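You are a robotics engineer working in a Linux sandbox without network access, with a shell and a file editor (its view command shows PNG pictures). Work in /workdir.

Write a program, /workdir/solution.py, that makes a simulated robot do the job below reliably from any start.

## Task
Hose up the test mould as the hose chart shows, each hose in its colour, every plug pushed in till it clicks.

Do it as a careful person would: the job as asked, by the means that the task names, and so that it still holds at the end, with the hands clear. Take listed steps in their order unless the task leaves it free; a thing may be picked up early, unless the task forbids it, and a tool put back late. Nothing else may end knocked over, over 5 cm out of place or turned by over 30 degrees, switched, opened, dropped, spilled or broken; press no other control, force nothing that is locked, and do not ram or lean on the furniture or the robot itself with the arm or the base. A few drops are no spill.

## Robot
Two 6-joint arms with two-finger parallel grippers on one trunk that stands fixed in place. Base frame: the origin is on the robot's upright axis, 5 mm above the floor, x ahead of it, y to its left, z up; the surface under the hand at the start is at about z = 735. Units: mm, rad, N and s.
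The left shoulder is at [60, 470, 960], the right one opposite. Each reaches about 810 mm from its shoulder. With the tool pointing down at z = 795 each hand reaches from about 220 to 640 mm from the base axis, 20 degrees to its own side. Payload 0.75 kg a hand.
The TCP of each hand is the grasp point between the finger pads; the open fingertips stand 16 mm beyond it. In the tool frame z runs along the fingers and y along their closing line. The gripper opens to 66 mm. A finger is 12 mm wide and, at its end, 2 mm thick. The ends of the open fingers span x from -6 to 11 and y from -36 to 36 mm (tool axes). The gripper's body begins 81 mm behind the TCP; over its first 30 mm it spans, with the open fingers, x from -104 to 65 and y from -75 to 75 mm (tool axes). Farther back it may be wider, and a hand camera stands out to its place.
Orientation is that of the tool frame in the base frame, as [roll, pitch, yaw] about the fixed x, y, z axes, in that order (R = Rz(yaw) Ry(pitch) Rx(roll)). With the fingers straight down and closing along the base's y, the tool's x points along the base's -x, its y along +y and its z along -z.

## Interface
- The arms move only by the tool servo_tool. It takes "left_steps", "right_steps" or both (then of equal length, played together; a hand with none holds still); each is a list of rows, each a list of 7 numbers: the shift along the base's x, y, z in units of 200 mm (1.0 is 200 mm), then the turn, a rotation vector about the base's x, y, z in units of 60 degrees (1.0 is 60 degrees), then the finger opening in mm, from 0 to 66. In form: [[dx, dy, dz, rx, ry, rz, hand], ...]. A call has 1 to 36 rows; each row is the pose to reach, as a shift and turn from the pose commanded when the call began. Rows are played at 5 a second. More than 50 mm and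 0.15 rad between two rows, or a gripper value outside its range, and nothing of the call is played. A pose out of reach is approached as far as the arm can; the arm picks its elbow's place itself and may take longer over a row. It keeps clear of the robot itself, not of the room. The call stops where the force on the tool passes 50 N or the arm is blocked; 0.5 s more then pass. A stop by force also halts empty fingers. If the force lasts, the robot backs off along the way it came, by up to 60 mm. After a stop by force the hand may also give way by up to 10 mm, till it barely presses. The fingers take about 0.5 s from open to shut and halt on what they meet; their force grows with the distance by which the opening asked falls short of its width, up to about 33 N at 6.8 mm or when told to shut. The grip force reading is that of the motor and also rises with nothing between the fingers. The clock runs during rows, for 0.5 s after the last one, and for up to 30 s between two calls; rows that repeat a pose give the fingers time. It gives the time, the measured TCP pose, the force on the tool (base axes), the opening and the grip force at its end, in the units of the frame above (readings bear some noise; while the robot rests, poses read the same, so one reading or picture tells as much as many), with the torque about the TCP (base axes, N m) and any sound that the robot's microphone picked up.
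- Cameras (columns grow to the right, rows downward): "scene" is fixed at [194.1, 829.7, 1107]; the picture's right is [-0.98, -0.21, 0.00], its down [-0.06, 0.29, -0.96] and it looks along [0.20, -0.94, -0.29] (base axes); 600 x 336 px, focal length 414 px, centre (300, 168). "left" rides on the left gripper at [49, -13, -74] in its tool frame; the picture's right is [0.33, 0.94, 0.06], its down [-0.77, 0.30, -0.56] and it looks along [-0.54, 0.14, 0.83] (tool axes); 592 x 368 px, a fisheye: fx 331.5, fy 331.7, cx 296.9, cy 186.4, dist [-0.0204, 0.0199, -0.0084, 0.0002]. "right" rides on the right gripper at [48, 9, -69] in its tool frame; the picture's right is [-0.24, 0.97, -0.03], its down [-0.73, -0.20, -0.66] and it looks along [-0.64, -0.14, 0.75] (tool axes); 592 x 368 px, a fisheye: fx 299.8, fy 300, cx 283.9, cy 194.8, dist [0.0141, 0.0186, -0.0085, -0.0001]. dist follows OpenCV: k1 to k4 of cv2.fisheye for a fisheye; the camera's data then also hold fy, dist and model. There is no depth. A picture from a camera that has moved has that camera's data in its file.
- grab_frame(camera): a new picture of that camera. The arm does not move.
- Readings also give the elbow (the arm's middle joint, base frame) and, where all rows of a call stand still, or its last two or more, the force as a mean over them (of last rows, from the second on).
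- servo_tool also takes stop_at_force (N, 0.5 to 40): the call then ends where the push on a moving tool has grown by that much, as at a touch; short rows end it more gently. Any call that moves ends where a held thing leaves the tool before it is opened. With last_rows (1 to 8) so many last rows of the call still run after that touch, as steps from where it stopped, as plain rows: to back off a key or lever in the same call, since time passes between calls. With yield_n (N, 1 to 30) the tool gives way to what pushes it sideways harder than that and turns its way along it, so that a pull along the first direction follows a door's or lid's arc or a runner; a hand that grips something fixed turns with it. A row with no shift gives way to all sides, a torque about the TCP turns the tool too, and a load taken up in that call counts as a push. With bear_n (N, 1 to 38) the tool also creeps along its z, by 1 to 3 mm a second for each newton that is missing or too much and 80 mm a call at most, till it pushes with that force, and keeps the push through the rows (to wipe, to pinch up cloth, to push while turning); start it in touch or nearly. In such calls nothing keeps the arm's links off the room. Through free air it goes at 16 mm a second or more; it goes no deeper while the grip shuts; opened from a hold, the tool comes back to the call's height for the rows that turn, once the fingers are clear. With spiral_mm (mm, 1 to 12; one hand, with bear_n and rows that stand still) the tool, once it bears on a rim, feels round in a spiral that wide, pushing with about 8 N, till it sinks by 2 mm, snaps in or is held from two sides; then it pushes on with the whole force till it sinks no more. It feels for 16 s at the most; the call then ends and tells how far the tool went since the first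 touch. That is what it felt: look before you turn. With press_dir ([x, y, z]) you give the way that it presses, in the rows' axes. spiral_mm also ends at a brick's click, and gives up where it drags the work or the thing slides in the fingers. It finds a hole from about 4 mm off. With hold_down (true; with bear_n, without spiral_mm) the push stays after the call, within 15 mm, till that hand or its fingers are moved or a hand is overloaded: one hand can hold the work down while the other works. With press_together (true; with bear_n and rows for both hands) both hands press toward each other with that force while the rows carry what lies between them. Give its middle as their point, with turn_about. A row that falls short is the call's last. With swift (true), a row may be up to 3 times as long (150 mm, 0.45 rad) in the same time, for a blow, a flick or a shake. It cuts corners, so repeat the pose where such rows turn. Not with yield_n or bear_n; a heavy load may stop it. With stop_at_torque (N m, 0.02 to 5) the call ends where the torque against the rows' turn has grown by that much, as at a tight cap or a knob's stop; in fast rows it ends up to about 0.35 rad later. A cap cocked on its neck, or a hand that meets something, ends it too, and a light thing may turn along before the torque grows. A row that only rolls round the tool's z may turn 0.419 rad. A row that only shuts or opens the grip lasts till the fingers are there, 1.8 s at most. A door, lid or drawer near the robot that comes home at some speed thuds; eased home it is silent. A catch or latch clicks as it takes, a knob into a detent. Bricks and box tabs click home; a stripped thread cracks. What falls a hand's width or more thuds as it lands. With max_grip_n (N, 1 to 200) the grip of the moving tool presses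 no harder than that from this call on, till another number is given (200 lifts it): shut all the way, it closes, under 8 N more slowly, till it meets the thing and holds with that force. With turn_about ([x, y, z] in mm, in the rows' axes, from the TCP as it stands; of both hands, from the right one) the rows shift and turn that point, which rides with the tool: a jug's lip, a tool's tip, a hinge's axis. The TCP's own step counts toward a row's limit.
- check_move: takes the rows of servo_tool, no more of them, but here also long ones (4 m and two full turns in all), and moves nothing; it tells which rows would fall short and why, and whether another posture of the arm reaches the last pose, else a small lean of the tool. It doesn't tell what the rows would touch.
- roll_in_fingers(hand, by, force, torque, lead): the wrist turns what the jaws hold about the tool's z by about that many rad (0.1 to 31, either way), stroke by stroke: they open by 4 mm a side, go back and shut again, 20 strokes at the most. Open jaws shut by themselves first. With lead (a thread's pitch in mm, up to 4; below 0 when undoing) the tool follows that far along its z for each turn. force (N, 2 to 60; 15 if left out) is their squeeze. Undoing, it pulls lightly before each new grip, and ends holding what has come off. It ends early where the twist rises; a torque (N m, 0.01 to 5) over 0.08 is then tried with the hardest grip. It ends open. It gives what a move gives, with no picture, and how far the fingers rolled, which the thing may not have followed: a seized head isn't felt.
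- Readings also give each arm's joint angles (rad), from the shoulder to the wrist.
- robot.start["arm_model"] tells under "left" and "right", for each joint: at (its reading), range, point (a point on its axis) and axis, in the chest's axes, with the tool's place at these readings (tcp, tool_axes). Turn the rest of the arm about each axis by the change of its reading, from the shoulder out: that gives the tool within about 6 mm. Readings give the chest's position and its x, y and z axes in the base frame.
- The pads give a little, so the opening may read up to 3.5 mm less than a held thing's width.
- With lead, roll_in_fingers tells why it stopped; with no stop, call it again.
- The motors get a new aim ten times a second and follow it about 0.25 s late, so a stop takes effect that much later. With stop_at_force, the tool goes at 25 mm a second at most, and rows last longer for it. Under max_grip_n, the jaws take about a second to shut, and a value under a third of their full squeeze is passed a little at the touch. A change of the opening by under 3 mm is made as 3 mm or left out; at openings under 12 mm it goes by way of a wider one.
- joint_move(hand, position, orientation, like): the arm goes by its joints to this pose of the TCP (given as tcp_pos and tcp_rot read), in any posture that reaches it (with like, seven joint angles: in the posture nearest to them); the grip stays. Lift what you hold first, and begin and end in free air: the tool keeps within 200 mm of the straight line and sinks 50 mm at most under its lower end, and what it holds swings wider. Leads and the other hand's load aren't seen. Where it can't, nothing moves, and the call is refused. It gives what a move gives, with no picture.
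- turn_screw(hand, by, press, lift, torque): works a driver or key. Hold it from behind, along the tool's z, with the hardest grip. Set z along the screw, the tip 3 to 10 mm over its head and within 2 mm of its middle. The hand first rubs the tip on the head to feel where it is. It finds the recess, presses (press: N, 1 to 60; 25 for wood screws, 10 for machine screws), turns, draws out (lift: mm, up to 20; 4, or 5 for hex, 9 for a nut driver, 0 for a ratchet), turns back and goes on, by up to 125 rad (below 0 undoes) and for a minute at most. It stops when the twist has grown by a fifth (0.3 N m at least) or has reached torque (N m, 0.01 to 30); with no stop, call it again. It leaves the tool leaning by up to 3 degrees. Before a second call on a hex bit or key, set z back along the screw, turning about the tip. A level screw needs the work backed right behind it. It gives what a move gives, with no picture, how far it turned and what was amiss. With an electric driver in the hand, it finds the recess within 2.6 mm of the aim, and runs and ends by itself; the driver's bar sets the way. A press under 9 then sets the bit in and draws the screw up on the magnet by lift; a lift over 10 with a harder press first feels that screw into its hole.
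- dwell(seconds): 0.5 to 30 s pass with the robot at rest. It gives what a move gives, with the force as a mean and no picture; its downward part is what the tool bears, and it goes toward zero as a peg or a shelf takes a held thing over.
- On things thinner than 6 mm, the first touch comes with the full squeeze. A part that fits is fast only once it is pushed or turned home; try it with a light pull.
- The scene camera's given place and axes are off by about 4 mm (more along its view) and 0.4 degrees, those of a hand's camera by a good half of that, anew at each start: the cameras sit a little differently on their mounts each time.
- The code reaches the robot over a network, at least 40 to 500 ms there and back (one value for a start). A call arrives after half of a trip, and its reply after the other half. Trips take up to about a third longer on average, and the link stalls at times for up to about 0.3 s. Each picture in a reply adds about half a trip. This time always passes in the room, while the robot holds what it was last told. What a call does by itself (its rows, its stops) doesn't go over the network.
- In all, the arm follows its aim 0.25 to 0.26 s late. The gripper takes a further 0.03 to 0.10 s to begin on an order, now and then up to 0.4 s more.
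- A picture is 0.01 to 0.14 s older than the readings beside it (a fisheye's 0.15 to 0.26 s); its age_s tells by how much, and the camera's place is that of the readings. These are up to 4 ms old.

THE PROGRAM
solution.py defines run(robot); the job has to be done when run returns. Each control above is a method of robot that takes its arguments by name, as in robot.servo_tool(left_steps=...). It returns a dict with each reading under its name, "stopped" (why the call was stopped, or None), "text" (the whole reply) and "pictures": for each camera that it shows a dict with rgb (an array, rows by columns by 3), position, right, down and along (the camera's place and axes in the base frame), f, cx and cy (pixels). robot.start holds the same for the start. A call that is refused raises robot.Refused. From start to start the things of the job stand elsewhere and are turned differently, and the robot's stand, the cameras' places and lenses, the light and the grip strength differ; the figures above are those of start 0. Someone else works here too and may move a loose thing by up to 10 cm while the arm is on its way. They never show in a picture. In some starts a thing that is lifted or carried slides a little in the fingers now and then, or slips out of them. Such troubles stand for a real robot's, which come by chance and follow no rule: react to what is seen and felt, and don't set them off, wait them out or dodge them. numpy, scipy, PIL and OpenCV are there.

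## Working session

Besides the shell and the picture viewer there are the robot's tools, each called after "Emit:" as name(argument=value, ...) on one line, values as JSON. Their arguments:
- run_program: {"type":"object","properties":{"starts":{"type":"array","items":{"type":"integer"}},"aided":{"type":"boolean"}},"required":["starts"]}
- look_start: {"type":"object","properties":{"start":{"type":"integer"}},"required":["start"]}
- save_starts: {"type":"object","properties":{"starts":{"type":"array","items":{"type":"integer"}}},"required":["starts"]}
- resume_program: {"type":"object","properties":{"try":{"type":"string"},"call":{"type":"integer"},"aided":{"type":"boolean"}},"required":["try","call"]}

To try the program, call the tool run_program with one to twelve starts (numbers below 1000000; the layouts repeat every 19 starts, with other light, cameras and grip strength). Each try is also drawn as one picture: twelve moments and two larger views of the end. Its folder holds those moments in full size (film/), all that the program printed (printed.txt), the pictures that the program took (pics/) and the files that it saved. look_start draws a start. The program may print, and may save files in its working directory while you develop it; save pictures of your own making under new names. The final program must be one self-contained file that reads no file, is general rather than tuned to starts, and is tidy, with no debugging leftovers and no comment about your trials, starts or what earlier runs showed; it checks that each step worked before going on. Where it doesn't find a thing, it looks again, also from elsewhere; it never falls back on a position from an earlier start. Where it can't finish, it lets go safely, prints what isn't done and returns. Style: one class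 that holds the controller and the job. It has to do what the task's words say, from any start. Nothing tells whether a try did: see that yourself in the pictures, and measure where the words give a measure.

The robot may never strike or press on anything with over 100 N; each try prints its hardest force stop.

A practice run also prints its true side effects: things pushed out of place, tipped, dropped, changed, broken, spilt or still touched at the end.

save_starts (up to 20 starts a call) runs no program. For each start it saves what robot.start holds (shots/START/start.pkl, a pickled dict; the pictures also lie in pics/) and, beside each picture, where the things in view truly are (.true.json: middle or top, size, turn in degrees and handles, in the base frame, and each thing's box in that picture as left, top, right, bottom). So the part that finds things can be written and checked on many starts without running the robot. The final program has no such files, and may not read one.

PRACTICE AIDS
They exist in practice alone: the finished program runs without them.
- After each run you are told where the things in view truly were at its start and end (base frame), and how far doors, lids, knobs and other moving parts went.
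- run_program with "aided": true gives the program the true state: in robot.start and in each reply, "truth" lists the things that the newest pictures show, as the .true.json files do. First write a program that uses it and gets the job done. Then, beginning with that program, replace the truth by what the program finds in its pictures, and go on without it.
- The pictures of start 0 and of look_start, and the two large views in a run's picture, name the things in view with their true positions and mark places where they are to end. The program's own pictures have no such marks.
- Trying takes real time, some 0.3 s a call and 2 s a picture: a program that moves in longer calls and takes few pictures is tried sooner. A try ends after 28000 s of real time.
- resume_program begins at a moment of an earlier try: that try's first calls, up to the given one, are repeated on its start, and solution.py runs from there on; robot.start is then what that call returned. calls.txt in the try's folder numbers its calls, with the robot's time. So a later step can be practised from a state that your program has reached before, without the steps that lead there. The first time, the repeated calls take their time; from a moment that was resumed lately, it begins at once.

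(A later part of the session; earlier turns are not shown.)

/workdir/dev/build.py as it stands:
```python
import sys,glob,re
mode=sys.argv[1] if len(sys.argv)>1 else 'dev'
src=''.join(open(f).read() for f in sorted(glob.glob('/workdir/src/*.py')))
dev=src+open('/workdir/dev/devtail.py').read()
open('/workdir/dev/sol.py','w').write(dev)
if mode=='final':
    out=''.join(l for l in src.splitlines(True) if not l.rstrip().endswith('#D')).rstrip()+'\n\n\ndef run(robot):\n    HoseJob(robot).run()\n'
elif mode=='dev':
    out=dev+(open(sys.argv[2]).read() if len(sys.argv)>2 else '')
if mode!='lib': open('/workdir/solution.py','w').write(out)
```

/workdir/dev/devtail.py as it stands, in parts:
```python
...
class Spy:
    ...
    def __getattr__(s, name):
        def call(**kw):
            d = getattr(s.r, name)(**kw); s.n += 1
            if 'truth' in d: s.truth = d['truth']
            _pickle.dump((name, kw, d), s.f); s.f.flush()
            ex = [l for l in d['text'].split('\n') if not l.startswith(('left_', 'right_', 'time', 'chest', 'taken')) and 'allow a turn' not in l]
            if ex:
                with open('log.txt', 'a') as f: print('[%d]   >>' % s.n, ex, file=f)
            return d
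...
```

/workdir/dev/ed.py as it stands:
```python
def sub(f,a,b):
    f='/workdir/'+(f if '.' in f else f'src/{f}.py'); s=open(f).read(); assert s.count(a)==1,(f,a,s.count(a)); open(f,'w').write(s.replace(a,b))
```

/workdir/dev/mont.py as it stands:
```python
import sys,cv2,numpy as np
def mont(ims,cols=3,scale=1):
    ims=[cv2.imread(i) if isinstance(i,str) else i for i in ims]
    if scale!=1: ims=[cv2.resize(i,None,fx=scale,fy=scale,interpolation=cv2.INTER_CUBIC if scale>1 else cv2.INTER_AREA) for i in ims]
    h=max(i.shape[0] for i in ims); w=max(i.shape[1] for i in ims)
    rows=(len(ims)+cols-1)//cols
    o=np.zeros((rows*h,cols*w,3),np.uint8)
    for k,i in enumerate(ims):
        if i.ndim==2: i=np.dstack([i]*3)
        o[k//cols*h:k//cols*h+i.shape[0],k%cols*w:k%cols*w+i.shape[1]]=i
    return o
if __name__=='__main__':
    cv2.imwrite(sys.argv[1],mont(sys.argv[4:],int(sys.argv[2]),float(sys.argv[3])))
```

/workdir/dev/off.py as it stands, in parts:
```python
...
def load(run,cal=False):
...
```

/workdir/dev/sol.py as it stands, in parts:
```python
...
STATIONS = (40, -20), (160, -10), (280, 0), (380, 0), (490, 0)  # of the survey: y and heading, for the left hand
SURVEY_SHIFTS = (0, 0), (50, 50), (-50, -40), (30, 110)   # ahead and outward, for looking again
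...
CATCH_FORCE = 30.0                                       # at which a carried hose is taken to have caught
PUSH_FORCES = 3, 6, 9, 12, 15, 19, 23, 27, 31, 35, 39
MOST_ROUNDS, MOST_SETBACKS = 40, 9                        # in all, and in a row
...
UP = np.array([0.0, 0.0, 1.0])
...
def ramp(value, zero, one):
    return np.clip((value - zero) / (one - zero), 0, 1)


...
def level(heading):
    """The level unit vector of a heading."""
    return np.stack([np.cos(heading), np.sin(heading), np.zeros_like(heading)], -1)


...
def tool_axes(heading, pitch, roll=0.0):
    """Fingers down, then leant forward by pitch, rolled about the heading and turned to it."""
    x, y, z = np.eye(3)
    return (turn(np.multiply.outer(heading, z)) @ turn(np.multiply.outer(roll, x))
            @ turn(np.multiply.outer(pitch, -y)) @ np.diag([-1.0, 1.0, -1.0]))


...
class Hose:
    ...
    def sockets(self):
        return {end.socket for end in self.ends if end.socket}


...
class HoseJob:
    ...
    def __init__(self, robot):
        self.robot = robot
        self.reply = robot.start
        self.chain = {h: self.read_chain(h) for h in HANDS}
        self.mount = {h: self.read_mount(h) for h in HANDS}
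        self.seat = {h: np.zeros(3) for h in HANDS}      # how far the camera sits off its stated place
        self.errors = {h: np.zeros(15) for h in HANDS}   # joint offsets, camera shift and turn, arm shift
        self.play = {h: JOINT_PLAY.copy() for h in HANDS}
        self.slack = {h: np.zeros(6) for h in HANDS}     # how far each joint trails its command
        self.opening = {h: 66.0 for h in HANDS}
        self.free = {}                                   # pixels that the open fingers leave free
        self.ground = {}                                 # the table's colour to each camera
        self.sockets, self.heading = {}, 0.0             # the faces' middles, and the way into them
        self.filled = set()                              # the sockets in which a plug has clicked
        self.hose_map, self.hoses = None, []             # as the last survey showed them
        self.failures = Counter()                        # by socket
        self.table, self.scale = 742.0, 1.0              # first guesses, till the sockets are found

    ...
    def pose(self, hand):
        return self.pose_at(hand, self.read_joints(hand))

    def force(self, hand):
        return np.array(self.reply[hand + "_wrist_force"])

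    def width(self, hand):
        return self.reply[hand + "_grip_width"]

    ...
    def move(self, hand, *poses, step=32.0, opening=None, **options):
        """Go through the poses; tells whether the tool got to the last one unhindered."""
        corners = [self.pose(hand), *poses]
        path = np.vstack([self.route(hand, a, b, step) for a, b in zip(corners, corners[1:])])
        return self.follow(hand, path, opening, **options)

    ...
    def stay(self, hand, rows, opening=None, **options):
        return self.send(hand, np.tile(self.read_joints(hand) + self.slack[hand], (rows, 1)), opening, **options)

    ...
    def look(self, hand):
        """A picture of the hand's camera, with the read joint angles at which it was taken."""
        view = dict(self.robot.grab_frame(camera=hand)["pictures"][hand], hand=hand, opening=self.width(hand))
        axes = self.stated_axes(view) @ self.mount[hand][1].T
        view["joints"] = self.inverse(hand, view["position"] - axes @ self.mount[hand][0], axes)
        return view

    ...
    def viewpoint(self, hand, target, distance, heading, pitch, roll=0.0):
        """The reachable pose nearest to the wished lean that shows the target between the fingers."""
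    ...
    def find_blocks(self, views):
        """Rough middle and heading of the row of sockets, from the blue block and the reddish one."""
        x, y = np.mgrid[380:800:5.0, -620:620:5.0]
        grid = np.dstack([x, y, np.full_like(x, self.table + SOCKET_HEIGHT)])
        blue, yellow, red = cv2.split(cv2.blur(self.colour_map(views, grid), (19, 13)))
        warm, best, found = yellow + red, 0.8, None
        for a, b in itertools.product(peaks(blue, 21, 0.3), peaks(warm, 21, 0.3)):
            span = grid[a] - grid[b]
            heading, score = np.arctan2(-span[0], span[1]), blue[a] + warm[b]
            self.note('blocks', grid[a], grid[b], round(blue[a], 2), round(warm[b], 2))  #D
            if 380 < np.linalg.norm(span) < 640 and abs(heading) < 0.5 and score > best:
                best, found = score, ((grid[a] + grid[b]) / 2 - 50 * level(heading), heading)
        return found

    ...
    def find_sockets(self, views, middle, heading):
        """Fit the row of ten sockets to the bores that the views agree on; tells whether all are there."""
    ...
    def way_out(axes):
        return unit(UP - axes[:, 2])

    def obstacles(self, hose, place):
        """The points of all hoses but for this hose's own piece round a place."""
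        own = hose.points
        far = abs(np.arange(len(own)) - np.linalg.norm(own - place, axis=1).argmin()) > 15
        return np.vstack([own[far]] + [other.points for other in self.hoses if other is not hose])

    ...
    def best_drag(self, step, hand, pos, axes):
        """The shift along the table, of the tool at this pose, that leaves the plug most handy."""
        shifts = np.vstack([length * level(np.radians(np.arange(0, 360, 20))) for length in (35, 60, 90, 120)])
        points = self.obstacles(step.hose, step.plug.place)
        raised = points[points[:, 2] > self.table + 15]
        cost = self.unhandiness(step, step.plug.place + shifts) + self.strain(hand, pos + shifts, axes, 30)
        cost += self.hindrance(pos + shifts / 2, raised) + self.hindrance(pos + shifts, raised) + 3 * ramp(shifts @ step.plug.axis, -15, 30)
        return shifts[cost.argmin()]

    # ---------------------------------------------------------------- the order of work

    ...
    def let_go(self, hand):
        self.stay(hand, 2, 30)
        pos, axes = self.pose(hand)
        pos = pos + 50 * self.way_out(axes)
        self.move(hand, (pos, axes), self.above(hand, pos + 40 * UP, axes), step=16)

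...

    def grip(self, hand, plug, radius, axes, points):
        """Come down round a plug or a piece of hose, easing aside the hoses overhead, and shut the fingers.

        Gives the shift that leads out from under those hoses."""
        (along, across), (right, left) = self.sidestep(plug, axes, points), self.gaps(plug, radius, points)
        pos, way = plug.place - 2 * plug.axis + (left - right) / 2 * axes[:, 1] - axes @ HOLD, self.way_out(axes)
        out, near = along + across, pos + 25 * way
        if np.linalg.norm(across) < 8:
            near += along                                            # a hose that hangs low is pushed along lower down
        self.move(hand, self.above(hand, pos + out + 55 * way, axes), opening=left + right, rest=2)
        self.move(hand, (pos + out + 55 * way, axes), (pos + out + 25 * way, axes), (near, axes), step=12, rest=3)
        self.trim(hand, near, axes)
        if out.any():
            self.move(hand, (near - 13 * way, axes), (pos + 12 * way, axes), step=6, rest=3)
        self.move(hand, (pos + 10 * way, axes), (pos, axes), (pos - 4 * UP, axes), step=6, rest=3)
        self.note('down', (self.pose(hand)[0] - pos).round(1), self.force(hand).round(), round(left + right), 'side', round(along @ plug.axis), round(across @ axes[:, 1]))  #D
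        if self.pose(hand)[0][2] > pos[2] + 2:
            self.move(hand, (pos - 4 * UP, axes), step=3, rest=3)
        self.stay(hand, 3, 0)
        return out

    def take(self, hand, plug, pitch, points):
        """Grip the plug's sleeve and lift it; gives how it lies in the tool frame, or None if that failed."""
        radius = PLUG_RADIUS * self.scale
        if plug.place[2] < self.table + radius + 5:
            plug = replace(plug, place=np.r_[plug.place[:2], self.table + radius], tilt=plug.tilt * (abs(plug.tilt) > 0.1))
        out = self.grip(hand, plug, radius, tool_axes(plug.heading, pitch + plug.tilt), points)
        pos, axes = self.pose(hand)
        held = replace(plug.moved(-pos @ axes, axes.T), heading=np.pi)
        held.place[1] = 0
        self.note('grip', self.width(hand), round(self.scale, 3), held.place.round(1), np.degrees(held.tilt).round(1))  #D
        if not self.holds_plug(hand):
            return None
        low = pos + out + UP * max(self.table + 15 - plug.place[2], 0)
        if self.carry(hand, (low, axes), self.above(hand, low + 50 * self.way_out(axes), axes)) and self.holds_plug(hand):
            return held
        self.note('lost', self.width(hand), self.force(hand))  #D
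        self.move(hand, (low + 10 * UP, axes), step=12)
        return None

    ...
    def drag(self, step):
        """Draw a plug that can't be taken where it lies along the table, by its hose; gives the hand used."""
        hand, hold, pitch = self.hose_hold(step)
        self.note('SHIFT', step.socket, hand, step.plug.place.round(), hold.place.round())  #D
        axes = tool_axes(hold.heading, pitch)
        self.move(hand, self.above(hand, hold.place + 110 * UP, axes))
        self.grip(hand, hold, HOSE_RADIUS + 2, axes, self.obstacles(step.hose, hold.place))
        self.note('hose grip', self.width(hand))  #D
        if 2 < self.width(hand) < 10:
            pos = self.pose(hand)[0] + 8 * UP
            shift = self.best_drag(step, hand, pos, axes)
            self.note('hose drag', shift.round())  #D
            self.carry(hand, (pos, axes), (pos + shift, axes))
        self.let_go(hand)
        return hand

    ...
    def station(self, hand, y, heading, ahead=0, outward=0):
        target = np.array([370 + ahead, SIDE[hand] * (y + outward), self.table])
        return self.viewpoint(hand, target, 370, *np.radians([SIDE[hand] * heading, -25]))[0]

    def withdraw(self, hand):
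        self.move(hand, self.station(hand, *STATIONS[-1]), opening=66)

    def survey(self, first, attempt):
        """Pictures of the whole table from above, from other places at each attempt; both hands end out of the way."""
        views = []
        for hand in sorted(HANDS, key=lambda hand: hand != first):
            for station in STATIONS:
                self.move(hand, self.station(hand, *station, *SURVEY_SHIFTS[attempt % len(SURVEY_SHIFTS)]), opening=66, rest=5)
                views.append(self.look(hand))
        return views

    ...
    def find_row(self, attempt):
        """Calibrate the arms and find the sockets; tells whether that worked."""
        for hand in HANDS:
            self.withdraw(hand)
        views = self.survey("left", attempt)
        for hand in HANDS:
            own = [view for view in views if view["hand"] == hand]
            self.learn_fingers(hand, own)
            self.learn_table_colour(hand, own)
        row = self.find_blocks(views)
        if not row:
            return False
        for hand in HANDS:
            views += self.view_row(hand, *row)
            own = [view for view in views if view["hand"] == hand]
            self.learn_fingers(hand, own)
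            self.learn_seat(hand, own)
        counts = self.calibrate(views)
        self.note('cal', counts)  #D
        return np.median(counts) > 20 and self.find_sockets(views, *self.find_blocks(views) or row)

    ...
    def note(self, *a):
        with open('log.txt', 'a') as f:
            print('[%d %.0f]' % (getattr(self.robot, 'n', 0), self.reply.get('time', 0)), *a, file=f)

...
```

View /workdir/w/a.png

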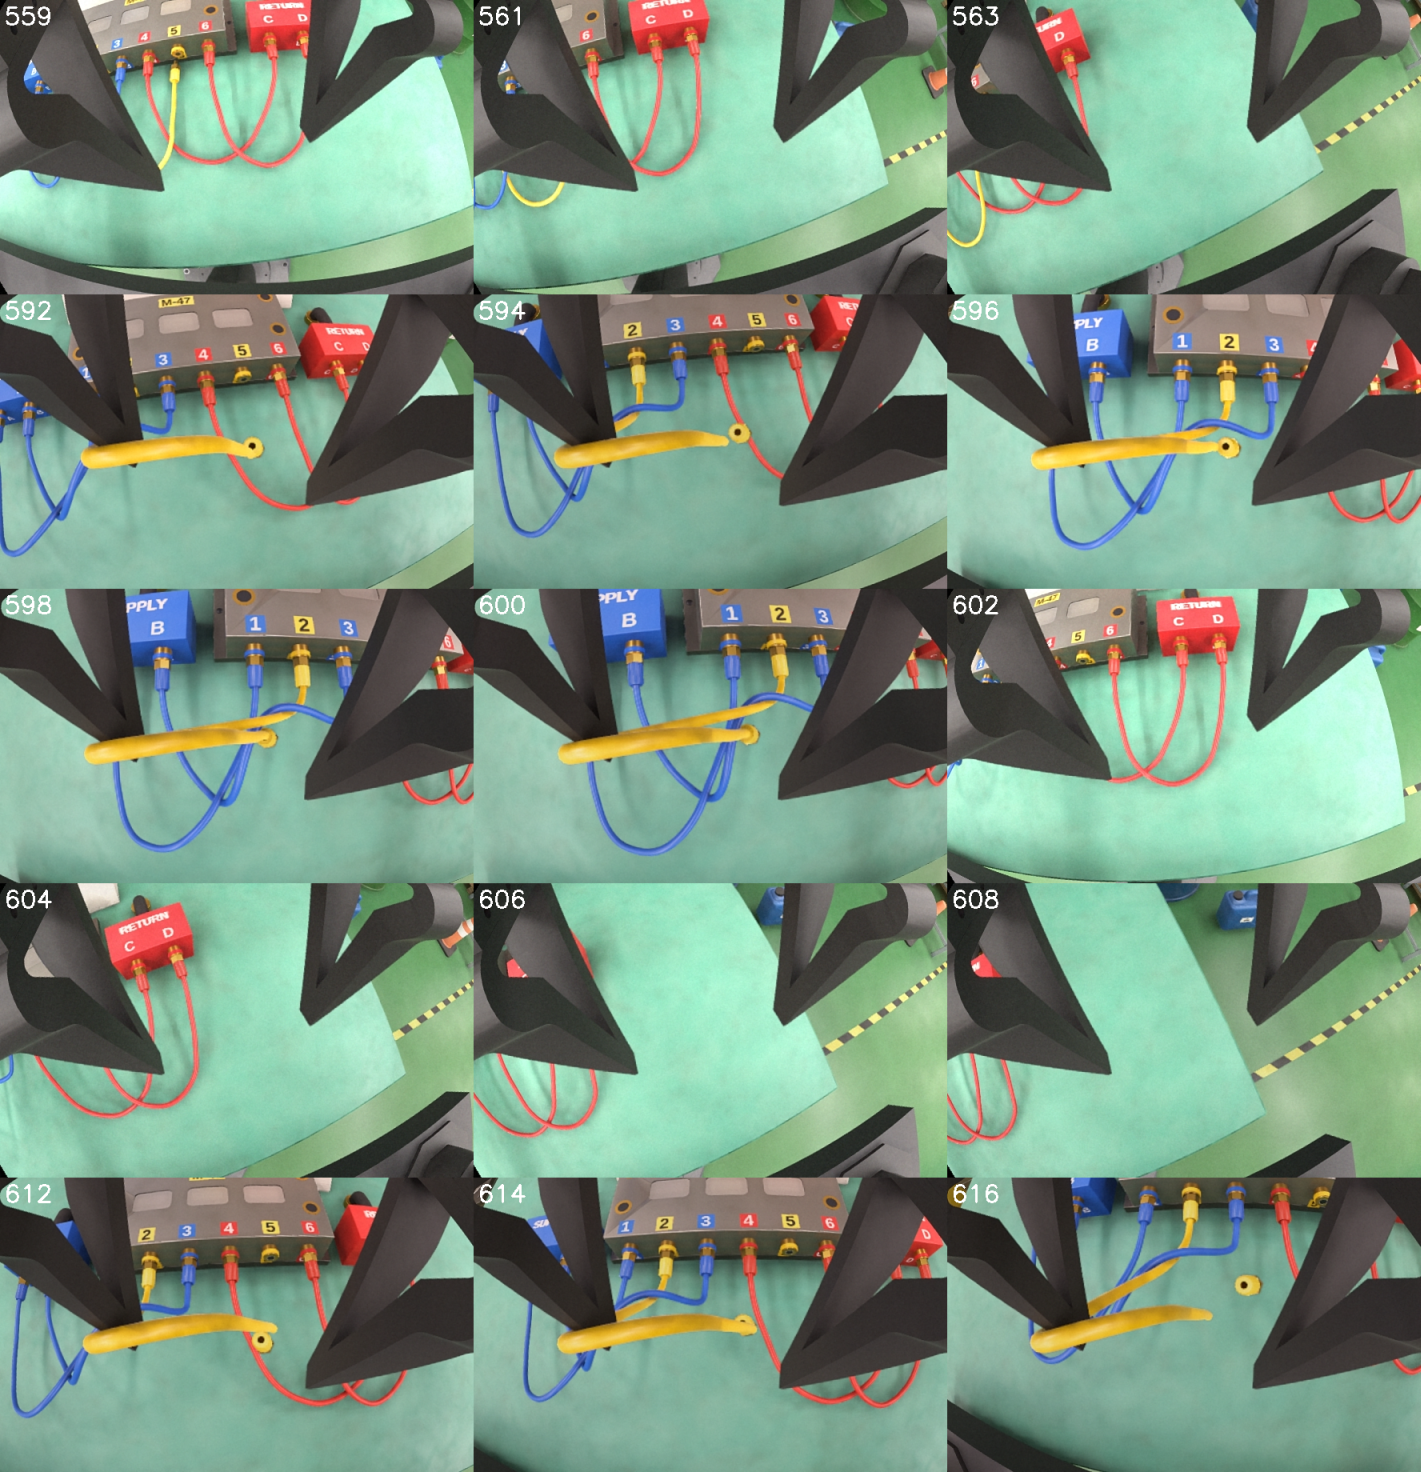

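```bash
cd /workdir && for s in 19 21 22 30 34; do python3 dev/lg.py 016_start$s | cut -c1-700; done; cat dev/lg.py dev/sv.py; df -h /workdir | tail -1
```

```text
== 016_start19
84  4 R 10 [289 -151 747] 42 | sight [-0 0 0] [-0 -1] 10 0.44 | down [0.1 -0.2 0.8] [-8 -8 15] 31 side 0 0 | grip 17.5 1.003 [3.7 0 9.4] 9.6 | in 17.5 [2.1 -0.8 1.2] [0.9 -1] 0.46 | pushed False 15 [1.1 -2.1 0.7] | in 17.5 [0 -0.1 -0.1] [1 0.2] 0.46 | pushed True 19 [15.2 -0.9 -3.2]
  ok 143:C/19 190:3/19
234 AGAIN 
  ok 254:B/23 302:1/19
346 AGAIN 
  ok 366:A/23 415:5/23 461:2/19
513  6 R 10 [441 -321 748] 15 | sight [-1 1 0] [0 -2] 12 0.45 | down [-2 0.3 1.1] [-11 -3 16] 31 side 0 0 | grip 17.5 1.003 [1.9 0 9.9] 9.7 | in 17.5 [2.7 -0.4 0.8] [-0 -0.9] 0.51 | pushed False 15 [1.1 -3.3 -0.2] | in 17.5 [0.1 -0.1 0.5] [0.1 -1.1] 0.5 | pushed True 15 [13.2 -0.6 -3]
  ok 568:D/15
614 END 123456ABCD
== 016_start21
  ok 84:5/23 132:2/23 181:3/23
226  B L 15 [393 174 759] 43 | sight [1 0 -0] [-0 -2] 9 0.43 | down [-1.2 -0.1 0] [-0 -2 9] 31 side 0 0 | grip 17.4 1.008 [2.4 0 9.2] 15.3 | !LEFT233 | lost 0.0 [-0.7 1.5 -1.1]
256 AGAIN 
  ok 276:B/23 323:1/23 372:A/23 421:4/27 468:C/23 517:D/27 566:6/23
614 END 123456ABCD
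== 016_start22
  ok 84:C/27 136:4/23 181:6/23 228:D/23 274:5/23 319:2/27 367:1/27 419:A/23 468:3/23 515:B/27
563 END 123456ABCD
== 016_start30
  ok 84:2/23 130:5/23 179:D/23 228:6/23 273:B/27
322  3 R 15 [355 -27 748] -75 | sight [2 -0 -6] [0 -1] 8 0.48 | down [0.2 -0.2 1.6] [-4 -5 8] 30 side -20 -10 | grip 16.0 0.913 [3.7 0 10.5] 15.3 | in 15.7 [1 -1 2.9] [1.7 -5.1] 0.49 | in 15.7 [0.1 0.1 0] [1.5 -0.3] 0.48 | pushed False 23 [2.4 -2.1 -2.7] | in 15.7 [-1.2 -0.1 3.8] [1.7 -7.2] 0.48 | in 15.7 [-0.2 -0.1 0.4] [1.9 -0.3] 0.48 | !blk367 | pushed True 27 [15.3 -1.2 -2.3]
  ok 390:1/27 440:A/23 487:C/23 534:4/27
586 END 123456ABCD
== 016_start34
  ok 84:6/19 131:D/19 179:C/19 223:4/23
270 SHIFT 5 L [467 69 760] [437 68 758] | down [-0 -0.2 -0.9] [2 -0 5] 26 side 0 0 | hose grip 5.4 | hose drag [-69 -58 0] | !REACH284
  ok 303:5/15 348:2/15 395:1/19 440:A/23 488:3/15 534:B/27
583 END 123456ABCD
"""lg.py RUN [-v]: one line per step; steps that click at the first push are shown short unless -v"""
import sys,re,glob
full='-v' in sys.argv
for run in [r for a in sys.argv[1:] if a[0]!='-' for r in sorted(glob.glob(f'/workdir/runs/{a}'+('' if '_' in a else '_*')))]:
    S=[[]]
    for l in open(run+'/log.txt'):
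        m=re.match(r'\[(\d+)[ \d]*\] +(\S+) ?(.*)',l)
        if not m: continue
        n,k,t=m.groups(); t=re.sub(r'\[ +','[',re.sub(r'\.(?=[ \]])','',re.sub(' +',' ',t))).replace(' ]',']')
        if k in('STEP','SHIFT','AGAIN','END','UNPLUG'): S.append([f'{n} {k if k!="STEP" else ""} {t}'.replace('left','L').replace('right','R')])
        elif k=='>>':
            for a,b in (('passed its limit','!50N'),('out of reach','!REACH'),('blocked','!blk'),('as was asked','!STOP'),('thud','!THUD'),('leaves','!LEFT'),('left the','!LEFT'),('slip','!SLIP')):
                if a in t: S[-1].append(b+n)
        elif k in('sight','down','grip','pushed','put','hose','lost','side'): S[-1].append(k+' '+t)
        elif k=='inspect': S[-1].append('in '+t)
    print('==',run.split('/')[-1]); short=[]
    for s in S:
        t=' | '.join(s)
        if not full and t.count('pushed')==1 and 'pushed True' in t and not re.search('!(?!blk)|lost',t): short.append(':'.join(s[0].split()[:2])+'/'+re.search(r'pushed True (\d+)',t)[1]); continue
        if short: print('  ok',*short); short=[]
        if t: print(t)
    if short: print('  ok',*short)
"""survey samples: collect (python3 sv.py RUN...) -> w/sv/RUN_n.pkl ; load with get(name)"""
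from off import *
KEYS=('chain','mount','seat','errors','free','ground','sockets','heading','filled','table','scale','failures')
def get(name):
    d=pickle.load(open(f'/workdir/w/sv/{name}.pkl','rb')); j=HoseJob.__new__(HoseJob); j.note=lambda *a:None; j.__dict__.update(d['st']); j.P=d['P']; j.pairs=d['pairs']; return j,d['V']
def truth(j,V,g):
    P=[];pairs=[]
    for v in V:
        T=[t for t in v['truth'] or [] if 'hose' in t['name'] and 'chart' not in t['name']]; Q=iter(trueplugs(j,v,g)); cur=None
        for t in T:
            if 'plug' not in t['name']: cur=[]; continue
            p=next(Q); k=next((k for k,q in enumerate(P) if np.linalg.norm(p.place-q.place)<6),None)
            if k is None: P.append(p); k=len(P)-1
            if cur is not None:
                cur.append(k)
                if len(cur)==2 and cur not in pairs: pairs.append(list(cur))
    for p in P: p.socket=next((s for s in SOCKETS if np.linalg.norm(j.seated(s).place-p.place)<14),'')
    return P,pairs
def top(j,V,lo,hi,z=9,res=1.):
    x,y=np.mgrid[hi[0]:lo[0]:-res,hi[1]:lo[1]:-res]; G=np.dstack([x,y,np.full_like(x,j.table+z)]); tot=0;W=1e-6
    for v in V:
        s=j.camera(v)[0]-G; w=((300*s[...,2]/(s**2).sum(-1))**12*j.sample(v,j.past_fingers(v),G))[...,None]; tot=tot+w*j.sample(v,v['rgb'],G); W=W+w
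    return (tot/W).astype(np.uint8)[...,::-1].copy(),lambda p:(int((hi[1]-p[1])/res),int((hi[0]-p[0])/res))
if __name__=='__main__':
    os.makedirs('w/sv',exist_ok=True)
    for run in sys.argv[1:]:
        if run.isdigit():
            j,V=load(int(run),2); W=V[:3]+V[13:16]; P,pairs=truth(j,V,0)
            pickle.dump(dict(st={k:j.__dict__[k] for k in KEYS},V=W,P=P,pairs=pairs),open(f'w/sv/000_start{run}_0.pkl','wb')); continue
        j=full(run); g=gauge(j); tagged={v['n'] for _,_,v,_ in j.tags}
        for n,st in j.S:
            j.__dict__.update(st); W=list(itertools.takewhile(lambda v:v['n'] not in tagged,[j.V[m] for m in sorted(j.V) if m>n]))[:10]; P,pairs=truth(j,W,g)
            if len(W)>=6: pickle.dump(dict(st={k:st[k] for k in KEYS},V=W,P=P,pairs=pairs),open(f'w/sv/{run}_{n}.pkl','wb'))
/dev/vda        252G  8.2G   73G  11% /
```

```bash
cd /workdir && sed -n 585,594p runs/016_start26/calls.txt; cat > dev/e7.py <<'E'

RESUME=('016_start26',592)
def experiment(self):
    h='left'
    def pic(tag): self.note('VIEW',tag,self.force(h),self.width(h)); self.look(h)
    pic('a')
    m=self.sockets['3']-170*level(self.heading); m[2]=self.table+150
    self.move(h,(m,tool_axes(0.,0.)),rest=4); pic('b')
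    self.stay(h,3,0); pic('shut'); self.stay(h,3,66); pic('open')
    for a in (1.4,-1.4,0.):
        self.move(h,(m,tool_axes(a,0.)),rest=4); pic('twist')
    self.move(h,(m,tool_axes(0.,0.5)),rest=4); pic('pitch')
    self.move(h,(m-130*UP,tool_axes(0.,0.)),step=16,rest=4); pic('down')
    self.move(h,(m,tool_axes(0.,0.)),rest=4); pic('up')
E
python3 dev/build.py dev dev/e7.py
cat > dev/t45.py <<'E'
"""t45.py RUN [from to]: all hand views of a run between two calls"""
from off import *
j,V=load(sys.argv[1]); a,b=map(int,sys.argv[2:4]) if len(sys.argv)>2 else (0,1e9); ims=[]
for v in V:
    if a<=v['n']<=b: im=v['rgb'][::-1,::-1,::-1].copy(); cv2.putText(im,str(v['n']),(5,30),0,1,(255,255,255),2); ims.append(cv2.resize(im,None,fx=.6,fy=.6,interpolation=cv2.INTER_AREA))
cv2.imwrite('w/a.png',mont(ims,4))
E
```

```text
585 1325.1 s servo_tool
586 1327.4 s servo_tool
587 1329.0 s servo_tool
588 1335.9 s servo_tool
589 1337.4 s servo_tool
590 1339.9 s servo_tool
591 1343.2 s servo_tool
592 1343.5 s grab_frame
593 1345.3 s servo_tool
594 1345.7 s grab_frame
```

Emit:
resume_program(try="016_start26", call=592, aided=true)

```text
start 26: the program ran to its end; ended at 1380 s after 19 calls; force stops 1, the hardest at 50 N; side effects: none; picture: runs/019_start26/film.png
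truly, at the start (base frame, mm): blue water hose middle [287.0, 358.0, 747.0]; blue hose plug middle [311.0, 495.0, 745.0], turned -33.0 degrees; blue hose plug middle [420.0, 386.0, 746.0], turned -53.0 degrees; blue water hose middle [291.0, 312.0, 741.0]; blue hose plug middle [415.0, 336.0, 745.0], turned -103.0 degrees; blue hose plug middle [394.0, 238.0, 745.0], turned -102.0 degrees; yellow water hose middle [377.0, 66.0, 743.0]; yellow hose plug middle [450.0, 167.0, 745.0], turned -61.0 degrees; yellow hose plug middle [503.0, 82.0, 745.0], turned -60.0 degrees; red water hose middle [335.0, -13.0, 742.0]; red hose plug middle [456.0, 30.0, 746.0], turned -94.0 degrees; red hose plug middle [445.0, -78.0, 745.0], turned -96.0 degrees; red water hose middle [329.0, -239.0, 741.0]; red hose plug middle [384.0, -129.0, 745.0], turned -51.0 degrees; red hose plug middle [448.0, -197.0, 745.0], turned -47.0 degrees
truly, at the end (base frame, mm): blue water hose middle [368.0, 319.0, 768.0]; blue hose plug middle [471.0, 410.0, 782.0], turned -84.0 degrees; blue hose plug middle [488.0, 254.0, 782.0], turned -85.0 degrees; blue water hose middle [380.0, 241.0, 772.0]; blue hose plug middle [477.0, 353.0, 782.0], turned -83.0 degrees; blue hose plug middle [499.0, 154.0, 783.0], turned -85.0 degrees; yellow water hose middle [380.0, 147.0, 757.0]; yellow hose plug middle [493.0, 204.0, 782.0], turned -83.0 degrees; yellow hose plug middle [455.0, 207.0, 745.0], turned -40.0 degrees; red water hose middle [408.0, -9.0, 767.0]; red hose plug middle [505.0, 103.0, 783.0], turned -83.0 degrees; red hose plug middle [527.0, -97.0, 782.0], turned -84.0 degrees; red water hose middle [413.0, -86.0, 765.0]; red hose plug middle [516.0, 2.0, 783.0], turned -83.0 degrees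; red hose plug middle [533.0, -153.0, 782.0], turned -84.0 degrees; hose chart middle [790.0, 146.0, 869.0], turned -86.0 degrees
```

```bash
cd /workdir; grep -v 'stops so far: ., the hardest at 50 N.]' runs/019_start26/log.txt | cut -c1-250; python3 dev/t45.py 019_start26
```

```text
[0 1343] VIEW a [ -2.3  20.  -36.5] 66.1
[2]   >> ['stops so far: 1, the hardest at 50 N', 'stopped in row 4 (left hand): the force on the tool passed its limit at 50 N (the readings are from after the stop); the commanded pose is now the measured one']
[2 1346] VIEW b [-4.3  3.8 -2. ] 66.1
[4 1348] VIEW shut [-5.5  6.2 -1.7] 0.0
[6 1351] VIEW open [-2.9  4.2 -0.6] 65.7
[8 1356] VIEW twist [ 4.3 -4.  -2.2] 65.7
[10 1364] VIEW twist [-5.3  5.3 -0.4] 65.7
[12 1369] VIEW twist [ 3.9 -4.2 -1.4] 65.7
[14 1372] VIEW pitch [ 3.6 -5.9 -1. ] 65.7
[16 1376] VIEW down [-4.7  3.9  2.6] 65.7
[18 1380] VIEW up [-0.2  0.2 -3.9] 65.7
```

View /workdir/w/a.png

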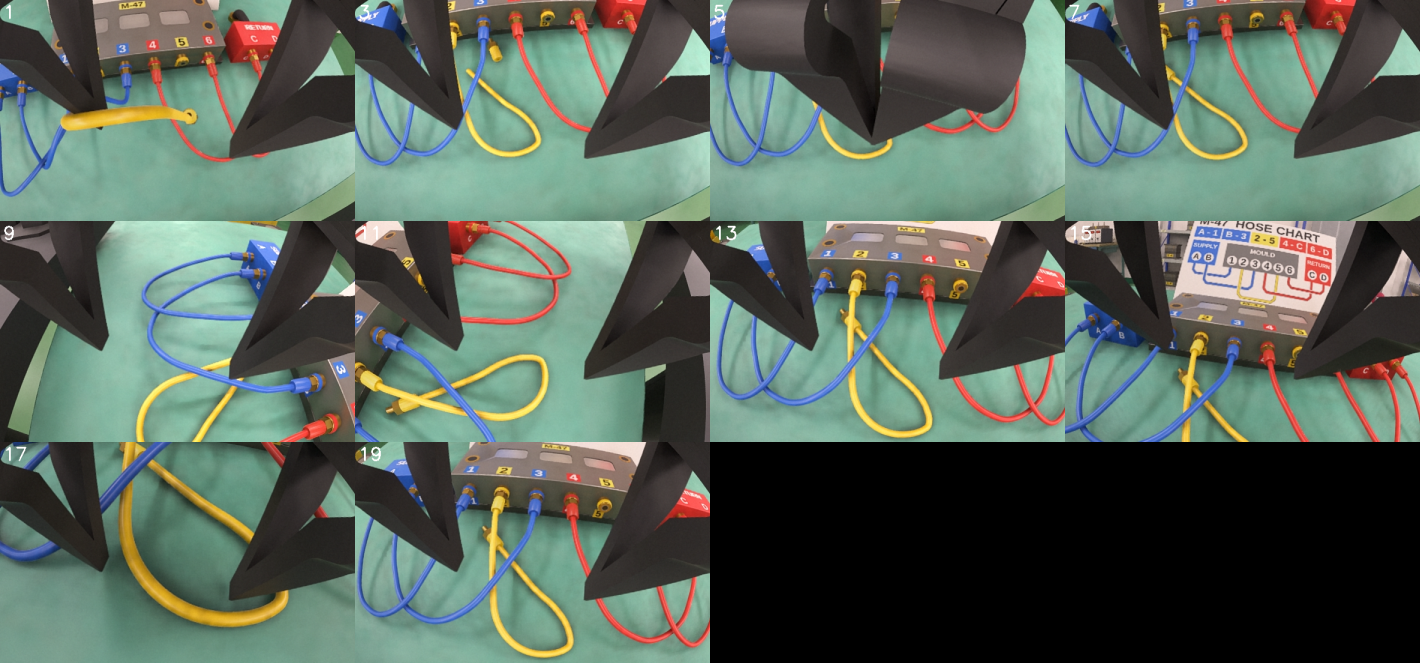

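```bash
cd /workdir && python3 - <<'E'
import sys; sys.path.insert(0,'dev')
from ed import sub
sub('80_handle','def grip(self, hand, plug, radius, axes, points):','def grip(self, hand, plug, radius, axes, points, squeeze):')
sub('80_handle','''        self.stay(hand, 3, 0)
        return out''','''        self.stay(hand, 3, 0, max_grip_n=squeeze)
        return out''')
sub('80_handle','tool_axes(plug.heading, pitch + plug.tilt), points)','tool_axes(plug.heading, pitch + plug.tilt), points, FULL_SQUEEZE)')
sub('80_handle','self.obstacles(step.hose, hold.place))','self.obstacles(step.hose, hold.place), HOSE_SQUEEZE)')
sub('00_head','PUSH_FORCES =','FULL_SQUEEZE, HOSE_SQUEEZE = 200, 12\nPUSH_FORCES =')
sub('70_plan','''        return shifts[cost.argmin()]

''','''        for end, course in zip(step.hose.ends, (step.hose.course, step.hose.course[::-1])):
            if end.socket:                                           # the hose is not to be pulled taut
                tether = 5 * np.linalg.norm(course - pos, axis=1).argmin()
                cost += 15 * ramp(np.linalg.norm(pos + shifts - course[0], axis=1), tether - 45, tether + 15)
        return shifts[cost.argmin()]

''')
sub('90_job','''    def withdraw(self, hand):
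        self.move(hand, self.station(hand, *STATIONS[-1]), opening=66)
''','''    def travel(self, hand, pose):
        """Take the empty hand to a pose. If a hose hangs on it, point the fingers at the sockets and draw them out of it."""
        self.move(hand, pose, opening=66, rest=5)
        if self.filled and (self.reply["stopped"] or np.linalg.norm(self.force(hand)) > CATCH_FORCE):
            self.note('CAUGHT', self.force(hand))  #D
            anchor = min((self.sockets[name] for name in self.filled), key=lambda at: np.linalg.norm(at - self.released))
            for distance in (230, 430):
                self.move(hand, self.viewpoint(hand, anchor, distance, self.heading, 0.5)[0], step=16)
            self.move(hand, pose, rest=5)

    def withdraw(self, hand):
        self.travel(hand, self.station(hand, *STATIONS[-1]))
''')
sub('90_job','''                self.move(hand, self.station(hand, *station, *SURVEY_SHIFTS[attempt % len(SURVEY_SHIFTS)]), opening=66, rest=5)
''','''                self.travel(hand, self.station(hand, *station, *SURVEY_SHIFTS[attempt % len(SURVEY_SHIFTS)]))
''')
sub('80_handle','''        pos, axes = self.pose(hand)
        pos = pos + 50 * self.way_out(axes)
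''','''        self.released, axes = self.pose(hand)
        pos = self.released + 50 * self.way_out(axes)
''')
sub('00_head','''        self.failures = Counter()''','''        self.released = np.zeros(3)                      # where a hand last let go
        self.failures = Counter()''')
sub('90_job','''        return np.median(counts) > 20 and self.find_sockets(views, *self.find_blocks(views) or row)''','''        return np.median(counts) > 20 and any(self.find_sockets(views, *guess) for guess in (self.find_blocks(views), row) if guess)''')
sub('50_row','''            self.note('blocks', grid[a], grid[b], round(blue[a], 2), round(warm[b], 2))  #D
''','')
sub('dev/lg.py',"'END','UNPLUG'","'END','UNPLUG','CAUGHT'")
sub('dev/devtail.py',"'chest', 'taken'))","'chest', 'taken', 'stops so far'))")
E
python3 dev/build.py dev; python3 dev/sv.py 016_start{19,21,22,26,30,34}
```

```text
(no output)
```

Emit:
run_program(starts=[25,29,1000,1002,1004,1011,700026], aided=true)

```text
start 25: the program ran to its end; ended at 1543 s after 813 calls; force stops 0; side effects: none; picture: runs/020_start25/film.png
truly, at the start (base frame, mm): blue water hose middle [369.0, 288.0, 752.0]; blue hose plug middle [488.0, 305.0, 755.0], turned -105.0 degrees; blue hose plug middle [475.0, 218.0, 755.0], turned -109.0 degrees; blue water hose middle [372.0, 115.0, 752.0]; blue hose plug middle [493.0, 173.0, 755.0], turned -90.0 degrees; blue hose plug middle [478.0, 29.0, 755.0], turned -105.0 degrees; yellow water hose middle [397.0, -37.0, 755.0]; yellow hose plug middle [523.0, -35.0, 756.0], turned -115.0 degrees; yellow hose plug middle [482.0, -126.0, 755.0], turned -114.0 degrees; red water hose middle [275.0, -66.0, 752.0]; red hose plug middle [409.0, -70.0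, 755.0], turned -114.0 degrees; red hose plug middle [335.0, -183.0, 755.0], turned -128.0 degrees; red water hose middle [429.0, -431.0, 752.0]; red hose plug middle [468.0, -308.0, 755.0], turned -50.0 degrees; red hose plug middle [552.0, -391.0, 755.0], turned -43.0 degrees
truly, at the end (base frame, mm): blue water hose middle [427.0, 115.0, 776.0]; blue hose plug middle [533.0, 203.0, 792.0], turned -88.0 degrees; blue hose plug middle [542.0, 44.0, 792.0], turned -89.0 degrees; blue water hose middle [434.0, 39.0, 779.0]; blue hose plug middle [536.0, 147.0, 792.0], turned -86.0 degrees; blue hose plug middle [547.0, -55.0, 792.0], turned -89.0 degrees; yellow water hose middle [438.0, -88.0, 779.0]; yellow hose plug middle [545.0, -6.0, 792.0], turned -86.0 degrees; yellow hose plug middle [553.0, -154.0, 792.0], turned -88.0 degrees; red water hose middle [449.0, -211.0, 776.0]; red hose plug middle [550.0, -105.0, 792.0], turned -86.0 degrees; red hose plug middle [562.0, -306.0, 792.0], turned -88.0 degrees; red water hose middle [450.0, -290.0, 772.0]; red hose plug middle [555.0, -204.0, 792.0], turned -87.0 degrees; red hose plug middle [565.0, -362.0, 792.0], turned -87.0 degrees

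start 29: the program ran to its end; ended at 1876 s after 888 calls; force stops 0; side effects: none; picture: runs/020_start29/film.png
truly, at the start (base frame, mm): blue water hose middle [332.0, 235.0, 751.0]; blue hose plug middle [457.0, 250.0, 754.0], turned -106.0 degrees; blue hose plug middle [433.0, 167.0, 754.0], turned -98.0 degrees; blue water hose middle [354.0, -20.0, 753.0]; blue hose plug middle [445.0, 67.0, 754.0], turned -68.0 degrees; blue hose plug middle [479.0, -23.0, 755.0], turned -68.0 degrees; yellow water hose middle [349.0, -72.0, 763.0]; yellow hose plug middle [480.0, -72.0, 756.0], turned -115.0 degrees; yellow hose plug middle [416.0, -187.0, 755.0], turned -127.0 degrees; red water hose middle [344.0, -131.0, 754.0]; red hose plug middle [464.0, -159.0, 755.0], turned -128.0 degrees; red hose plug middle [409.0, -242.0, 754.0], turned -128.0 degrees; red water hose middle [310.0, -484.0, 751.0]; red hose plug middle [416.0, -401.0, 754.0], turned -77.0 degrees; red hose plug middle [432.0, -549.0, 754.0], turned -97.0 degrees
truly, at the end (base frame, mm): blue water hose middle [419.0, 16.0, 782.0]; blue hose plug middle [504.0, -105.0, 792.0], turned -104.0 degrees; blue water hose middle [432.0, 88.0, 772.0]; blue hose plug middle [558.0, 146.0, 792.0], turned -106.0 degrees; yellow water hose middle [388.0, -108.0, 778.0]; yellow hose plug middle [515.0, -57.0, 792.0], turned -101.0 degrees; yellow hose plug middle [481.0, -204.0, 792.0], turned -104.0 degrees; red water hose middle [391.0, -199.0, 781.0]; red hose plug middle [493.0, -156.0, 791.0], turned -102.0 degrees; red hose plug middle [450.0, -351.0, 792.0], turned -104.0 degrees; red water hose middle [345.0, -306.0, 777.0]; red hose plug middle [471.0, -254.0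, 792.0], turned -102.0 degrees; red hose plug middle [438.0, -407.0, 792.0], turned -103.0 degrees

start 1000: the program ran to its end; ended at 1199 s after 631 calls; force stops 0; side effects: none; picture: runs/020_start1000/film.png
truly, at the start (base frame, mm): blue water hose middle [315.0, 405.0, 736.0]; blue hose plug middle [407.0, 487.0, 739.0], turned -72.0 degrees; blue hose plug middle [438.0, 411.0, 739.0], turned -63.0 degrees; blue water hose middle [318.0, 188.0, 736.0]; blue hose plug middle [414.0, 111.0, 739.0], turned -144.0 degrees; blue hose plug middle [340.0, 65.0, 739.0], turned -148.0 degrees; yellow water hose middle [326.0, -106.0, 738.0]; yellow hose plug middle [409.0, -4.0, 740.0], turned -64.0 degrees; yellow hose plug middle [458.0, -120.0, 739.0], turned -73.0 degrees; red water hose middle [356.0, -38.0, 736.0]; red hose plug middle [466.0, 17.0, 739.0], turned -88.0 degrees; red hose plug middle [477.0, -64.0, 739.0], turned -78.0 degrees; red water hose middle [313.0, -239.0, 736.0]; red hose plug middle [421.0, -167.0, 739.0], turned -79.0 degrees; red hose plug middle [434.0, -273.0, 739.0], turned -81.0 degrees
truly, at the end (base frame, mm): blue water hose middle [382.0, 275.0, 761.0]; blue hose plug middle [493.0, 355.0, 778.0], turned -88.0 degrees; blue hose plug middle [497.0, 201.0, 778.0], turned -89.0 degrees; blue water hose middle [389.0, 196.0, 758.0]; blue hose plug middle [494.0, 297.0, 778.0], turned -88.0 degrees; blue hose plug middle [498.0, 98.0, 778.0], turned -90.0 degrees; yellow water hose middle [387.0, 68.0, 761.0]; yellow hose plug middle [498.0, 149.0, 778.0], turned -88.0 degrees; yellow hose plug middle [501.0, -7.0, 778.0], turned -89.0 degrees; red water hose middle [393.0, -56.0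, 764.0]; red hose plug middle [500.0, 45.0, 778.0], turned -88.0 degrees; red hose plug middle [504.0, -154.0, 778.0], turned -90.0 degrees; red water hose middle [390.0, -137.0, 763.0]; red hose plug middle [502.0, -59.0, 778.0], turned -88.0 degrees; red hose plug middle [505.0, -213.0, 778.0], turned -89.0 degrees

start 1002: the program ran to its end; ended at 1111 s after 587 calls; force stops 1, the hardest at 54 N; side effects: none; picture: runs/020_start1002/film.png
truly, at the start (base frame, mm): blue water hose middle [279.0, 483.0, 754.0]; blue hose plug middle [398.0, 503.0, 758.0], turned -105.0 degrees; blue hose plug middle [386.0, 408.0, 758.0], turned -115.0 degrees; blue water hose middle [275.0, 233.0, 754.0]; blue hose plug middle [383.0, 280.0, 758.0], turned -88.0 degrees; blue hose plug middle [393.0, 233.0, 758.0], turned -68.0 degrees; yellow water hose middle [293.0, 71.0, 754.0]; yellow hose plug middle [408.0, 136.0, 758.0], turned -83.0 degrees; yellow hose plug middle [409.0, 8.0, 758.0], turned -96.0 degrees; red water hose middle [297.0, -163.0, 754.0]; red hose plug middle [399.0, -97.0, 758.0], turned -79.0 degrees; red hose plug middle [417.0, -161.0, 758.0], turned -65.0 degrees; red water hose middle [269.0, -274.0, 754.0]; red hose plug middle [385.0, -248.0, 758.0], turned -99.0 degrees; red hose plug middle [385.0, -293.0, 758.0], turned -78.0 degrees; hose chart middle [719.0, 68.0, 884.0], turned -93.0 degrees
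truly, at the end (base frame, mm): blue water hose middle [334.0, 285.0, 780.0]; blue hose plug middle [450.0, 359.0, 797.0], turned -92.0 degrees; blue hose plug middle [444.0, 206.0, 797.0], turned -93.0 degrees; blue water hose middle [335.0, 203.0, 778.0]; blue hose plug middle [446.0, 300.0, 797.0], turned -92.0 degrees; blue hose plug middle [440.0, 101.0, 797.0], turned -93.0 degrees; yellow water hose middle [327.0, 78.0, 777.0]; yellow hose plug middle [442.0, 153.0, 797.0], turned -91.0 degrees; yellow hose plug middle [436.0, -4.0, 797.0], turned -93.0 degrees; red water hose middle [326.0, -45.0, 781.0]; red hose plug middle [438.0, 48.0, 797.0], turned -91.0 degrees; red hose plug middle [430.0, -151.0, 797.0], turned -93.0 degrees; red water hose middle [318.0, -128.0, 782.0]; red hose plug middle [434.0, -57.0, 797.0], turned -92.0 degrees; red hose plug middle [427.0, -209.0, 798.0], turned -93.0 degrees

start 1004: the program ran to its end; ended at 1304 s after 647 calls; force stops 0; side effects: none; picture: runs/020_start1004/film.png
truly, at the start (base frame, mm): blue water hose middle [407.0, 307.0, 744.0]; blue hose plug middle [527.0, 296.0, 747.0], turned -117.0 degrees; blue hose plug middle [504.0, 239.0, 747.0], turned -103.0 degrees; blue water hose middle [373.0, 55.0, 744.0]; blue hose plug middle [485.0, 95.0, 747.0], turned -93.0 degrees; blue hose plug middle [492.0, 31.0, 747.0], turned -78.0 degrees; yellow water hose middle [323.0, -75.0, 744.0]; yellow hose plug middle [447.0, -113.0, 747.0], turned -129.0 degrees; yellow hose plug middle [374.0, -187.0, 747.0], turned -130.0 degrees; red water hose middle [322.0, -196.0, 747.0]; red hose plug middle [448.0, -154.0, 748.0], turned -100.0 degrees; red hose plug middle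 [423.0, -275.0, 747.0], turned -94.0 degrees; red water hose middle [319.0, -353.0, 744.0]; red hose plug middle [439.0, -348.0, 747.0], turned -120.0 degrees; red hose plug middle [415.0, -440.0, 747.0], turned -110.0 degrees
truly, at the end (base frame, mm): blue water hose middle [412.0, 115.0, 769.0]; blue hose plug middle [536.0, 176.0, 784.0], turned -100.0 degrees; blue hose plug middle [510.0, 20.0, 784.0], turned -100.0 degrees; blue water hose middle [404.0, 39.0, 769.0]; blue hose plug middle [527.0, 120.0, 784.0], turned -99.0 degrees; blue hose plug middle [493.0, -78.0, 784.0], turned -101.0 degrees; yellow water hose middle [380.0, -87.0, 764.0]; yellow hose plug middle [501.0, -30.0, 784.0], turned -98.0 degrees; yellow hose plug middle [478.0, -178.0, 784.0], turned -99.0 degrees; red water hose middle [364.0, -210.0, 768.0]; red hose plug middle [486.0, -129.0, 785.0], turned -99.0 degrees; red hose plug middle [454.0, -328.0, 784.0], turned -100.0 degrees; red water hose middle [346.0, -288.0, 769.0]; red hose plug middle [470.0, -227.0, 784.0], turned -99.0 degrees; red hose plug middle [444.0, -382.0, 784.0], turned -101.0 degrees

start 1011: the program ran to its end; ended at 1349 s after 651 calls; force stops 0; side effects: none; picture: runs/020_start1011/film.png
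truly, at the start (base frame, mm): blue water hose middle [352.0, 414.0, 739.0]; blue hose plug middle [477.0, 400.0, 743.0], turned -121.0 degrees; blue hose plug middle [426.0, 302.0, 743.0], turned -129.0 degrees; blue water hose middle [368.0, 97.0, 739.0]; blue hose plug middle [465.0, 190.0, 743.0], turned -68.0 degrees; blue hose plug middle [489.0, 87.0, 743.0], turned -68.0 degrees; yellow water hose middle [377.0, 43.0, 745.0]; yellow hose plug middle [460.0, -41.0, 744.0], turned -159.0 degrees; yellow hose plug middle [413.0, -74.0, 743.0], turned -143.0 degrees; red water hose middle [341.0, -157.0, 739.0]; red hose plug middle [458.0, -106.0, 743.0], turned -90.0 degrees; red hose plug middle [459.0, -206.0, 743.0], turned -90.0 degrees; red water hose middle [343.0, -307.0, 739.0]; red hose plug middle [466.0, -245.0, 743.0], turned -90.0 degrees; red hose plug middle [451.0, -395.0, 743.0], turned -104.0 degrees
truly, at the end (base frame, mm): blue water hose middle [407.0, 100.0, 769.0]; blue hose plug middle [519.0, 199.0, 783.0], turned -91.0 degrees; blue hose plug middle [514.0, 1.0, 783.0], turned -92.0 degrees; blue water hose middle [405.0, 186.0, 767.0]; blue hose plug middle [521.0, 259.0, 783.0], turned -91.0 degrees; blue hose plug middle [516.0, 109.0, 783.0], turned -92.0 degrees; yellow water hose middle [399.0, -23.0, 769.0]; yellow hose plug middle [515.0, 55.0, 783.0], turned -90.0 degrees; yellow hose plug middle [511.0, -106.0, 783.0], turned -92.0 degrees; red water hose middle [401.0, -148.0, 765.0]; red hose plug middle [513.0, -53.0, 783.0], turned -91.0 degrees; red hose plug middle [507.0, -250.0, 783.0], turned -92.0 degrees; red water hose middle [394.0, -233.0, 767.0]; red hose plug middle [510.0, -160.0, 783.0], turned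 -91.0 degrees; red hose plug middle [506.0, -311.0, 783.0], turned -92.0 degrees

start 700026: the program ran to its end; ended at 1640 s after 754 calls; force stops 0; side effects: none; picture: runs/020_start700026/film.png
truly, at the start (base frame, mm): blue water hose middle [313.0, 287.0, 751.0]; blue hose plug middle [427.0, 254.0, 755.0], turned -126.0 degrees; blue hose plug middle [405.0, 223.0, 755.0], turned -103.0 degrees; blue water hose middle [401.0, 237.0, 756.0]; blue hose plug middle [516.0, 260.0, 755.0], turned -97.0 degrees; blue hose plug middle [503.0, 161.0, 755.0], turned -96.0 degrees; yellow water hose middle [351.0, 13.0, 751.0]; yellow hose plug middle [459.0, 88.0, 755.0], turned -73.0 degrees; yellow hose plug middle [472.0, -26.0, 755.0], turned -85.0 degrees; red water hose middle [281.0, -245.0, 751.0]; red hose plug middle [326.0, -111.0, 755.0], turned -43.0 degrees; red hose plug middle [423.0, -256.0, 755.0], turned -71.0 degrees; red water hose middle [356.0, -391.0, 751.0]; red hose plug middle [490.0, -344.0, 755.0], turned -95.0 degrees; red hose plug middle [436.0, -507.0, 755.0], turned -121.0 degrees; hose chart middle [769.0, -155.0, 873.0], turned -93.0 degrees
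truly, at the end (base frame, mm): blue water hose middle [420.0, 127.0, 781.0]; blue hose plug middle [543.0, 210.0, 791.0], turned -97.0 degrees; blue hose plug middle [512.0, 11.0, 792.0], turned -101.0 degrees; blue water hose middle [433.0, 214.0, 777.0]; blue hose plug middle [527.0, 109.0, 791.0], turned -99.0 degrees; yellow water hose middle [399.0, 4.0, 771.0]; yellow hose plug middle [520.0, 59.0, 791.0], turned -98.0 degrees; yellow hose plug middle [497.0, -87.0, 791.0], turned -100.0 degrees; red water hose middle [384.0, -121.0, 777.0]; red hose plug middle [505.0, -38.0, 791.0], turned -98.0 degrees; red hose plug middle [474.0, -238.0, 792.0], turned -99.0 degrees; red water hose middle [367.0, -197.0, 777.0]; red hose plug middle [490.0, -136.0, 792.0], turned -98.0 degrees; red hose plug middle [465.0, -293.0, 791.0], turned -100.0 degrees
```

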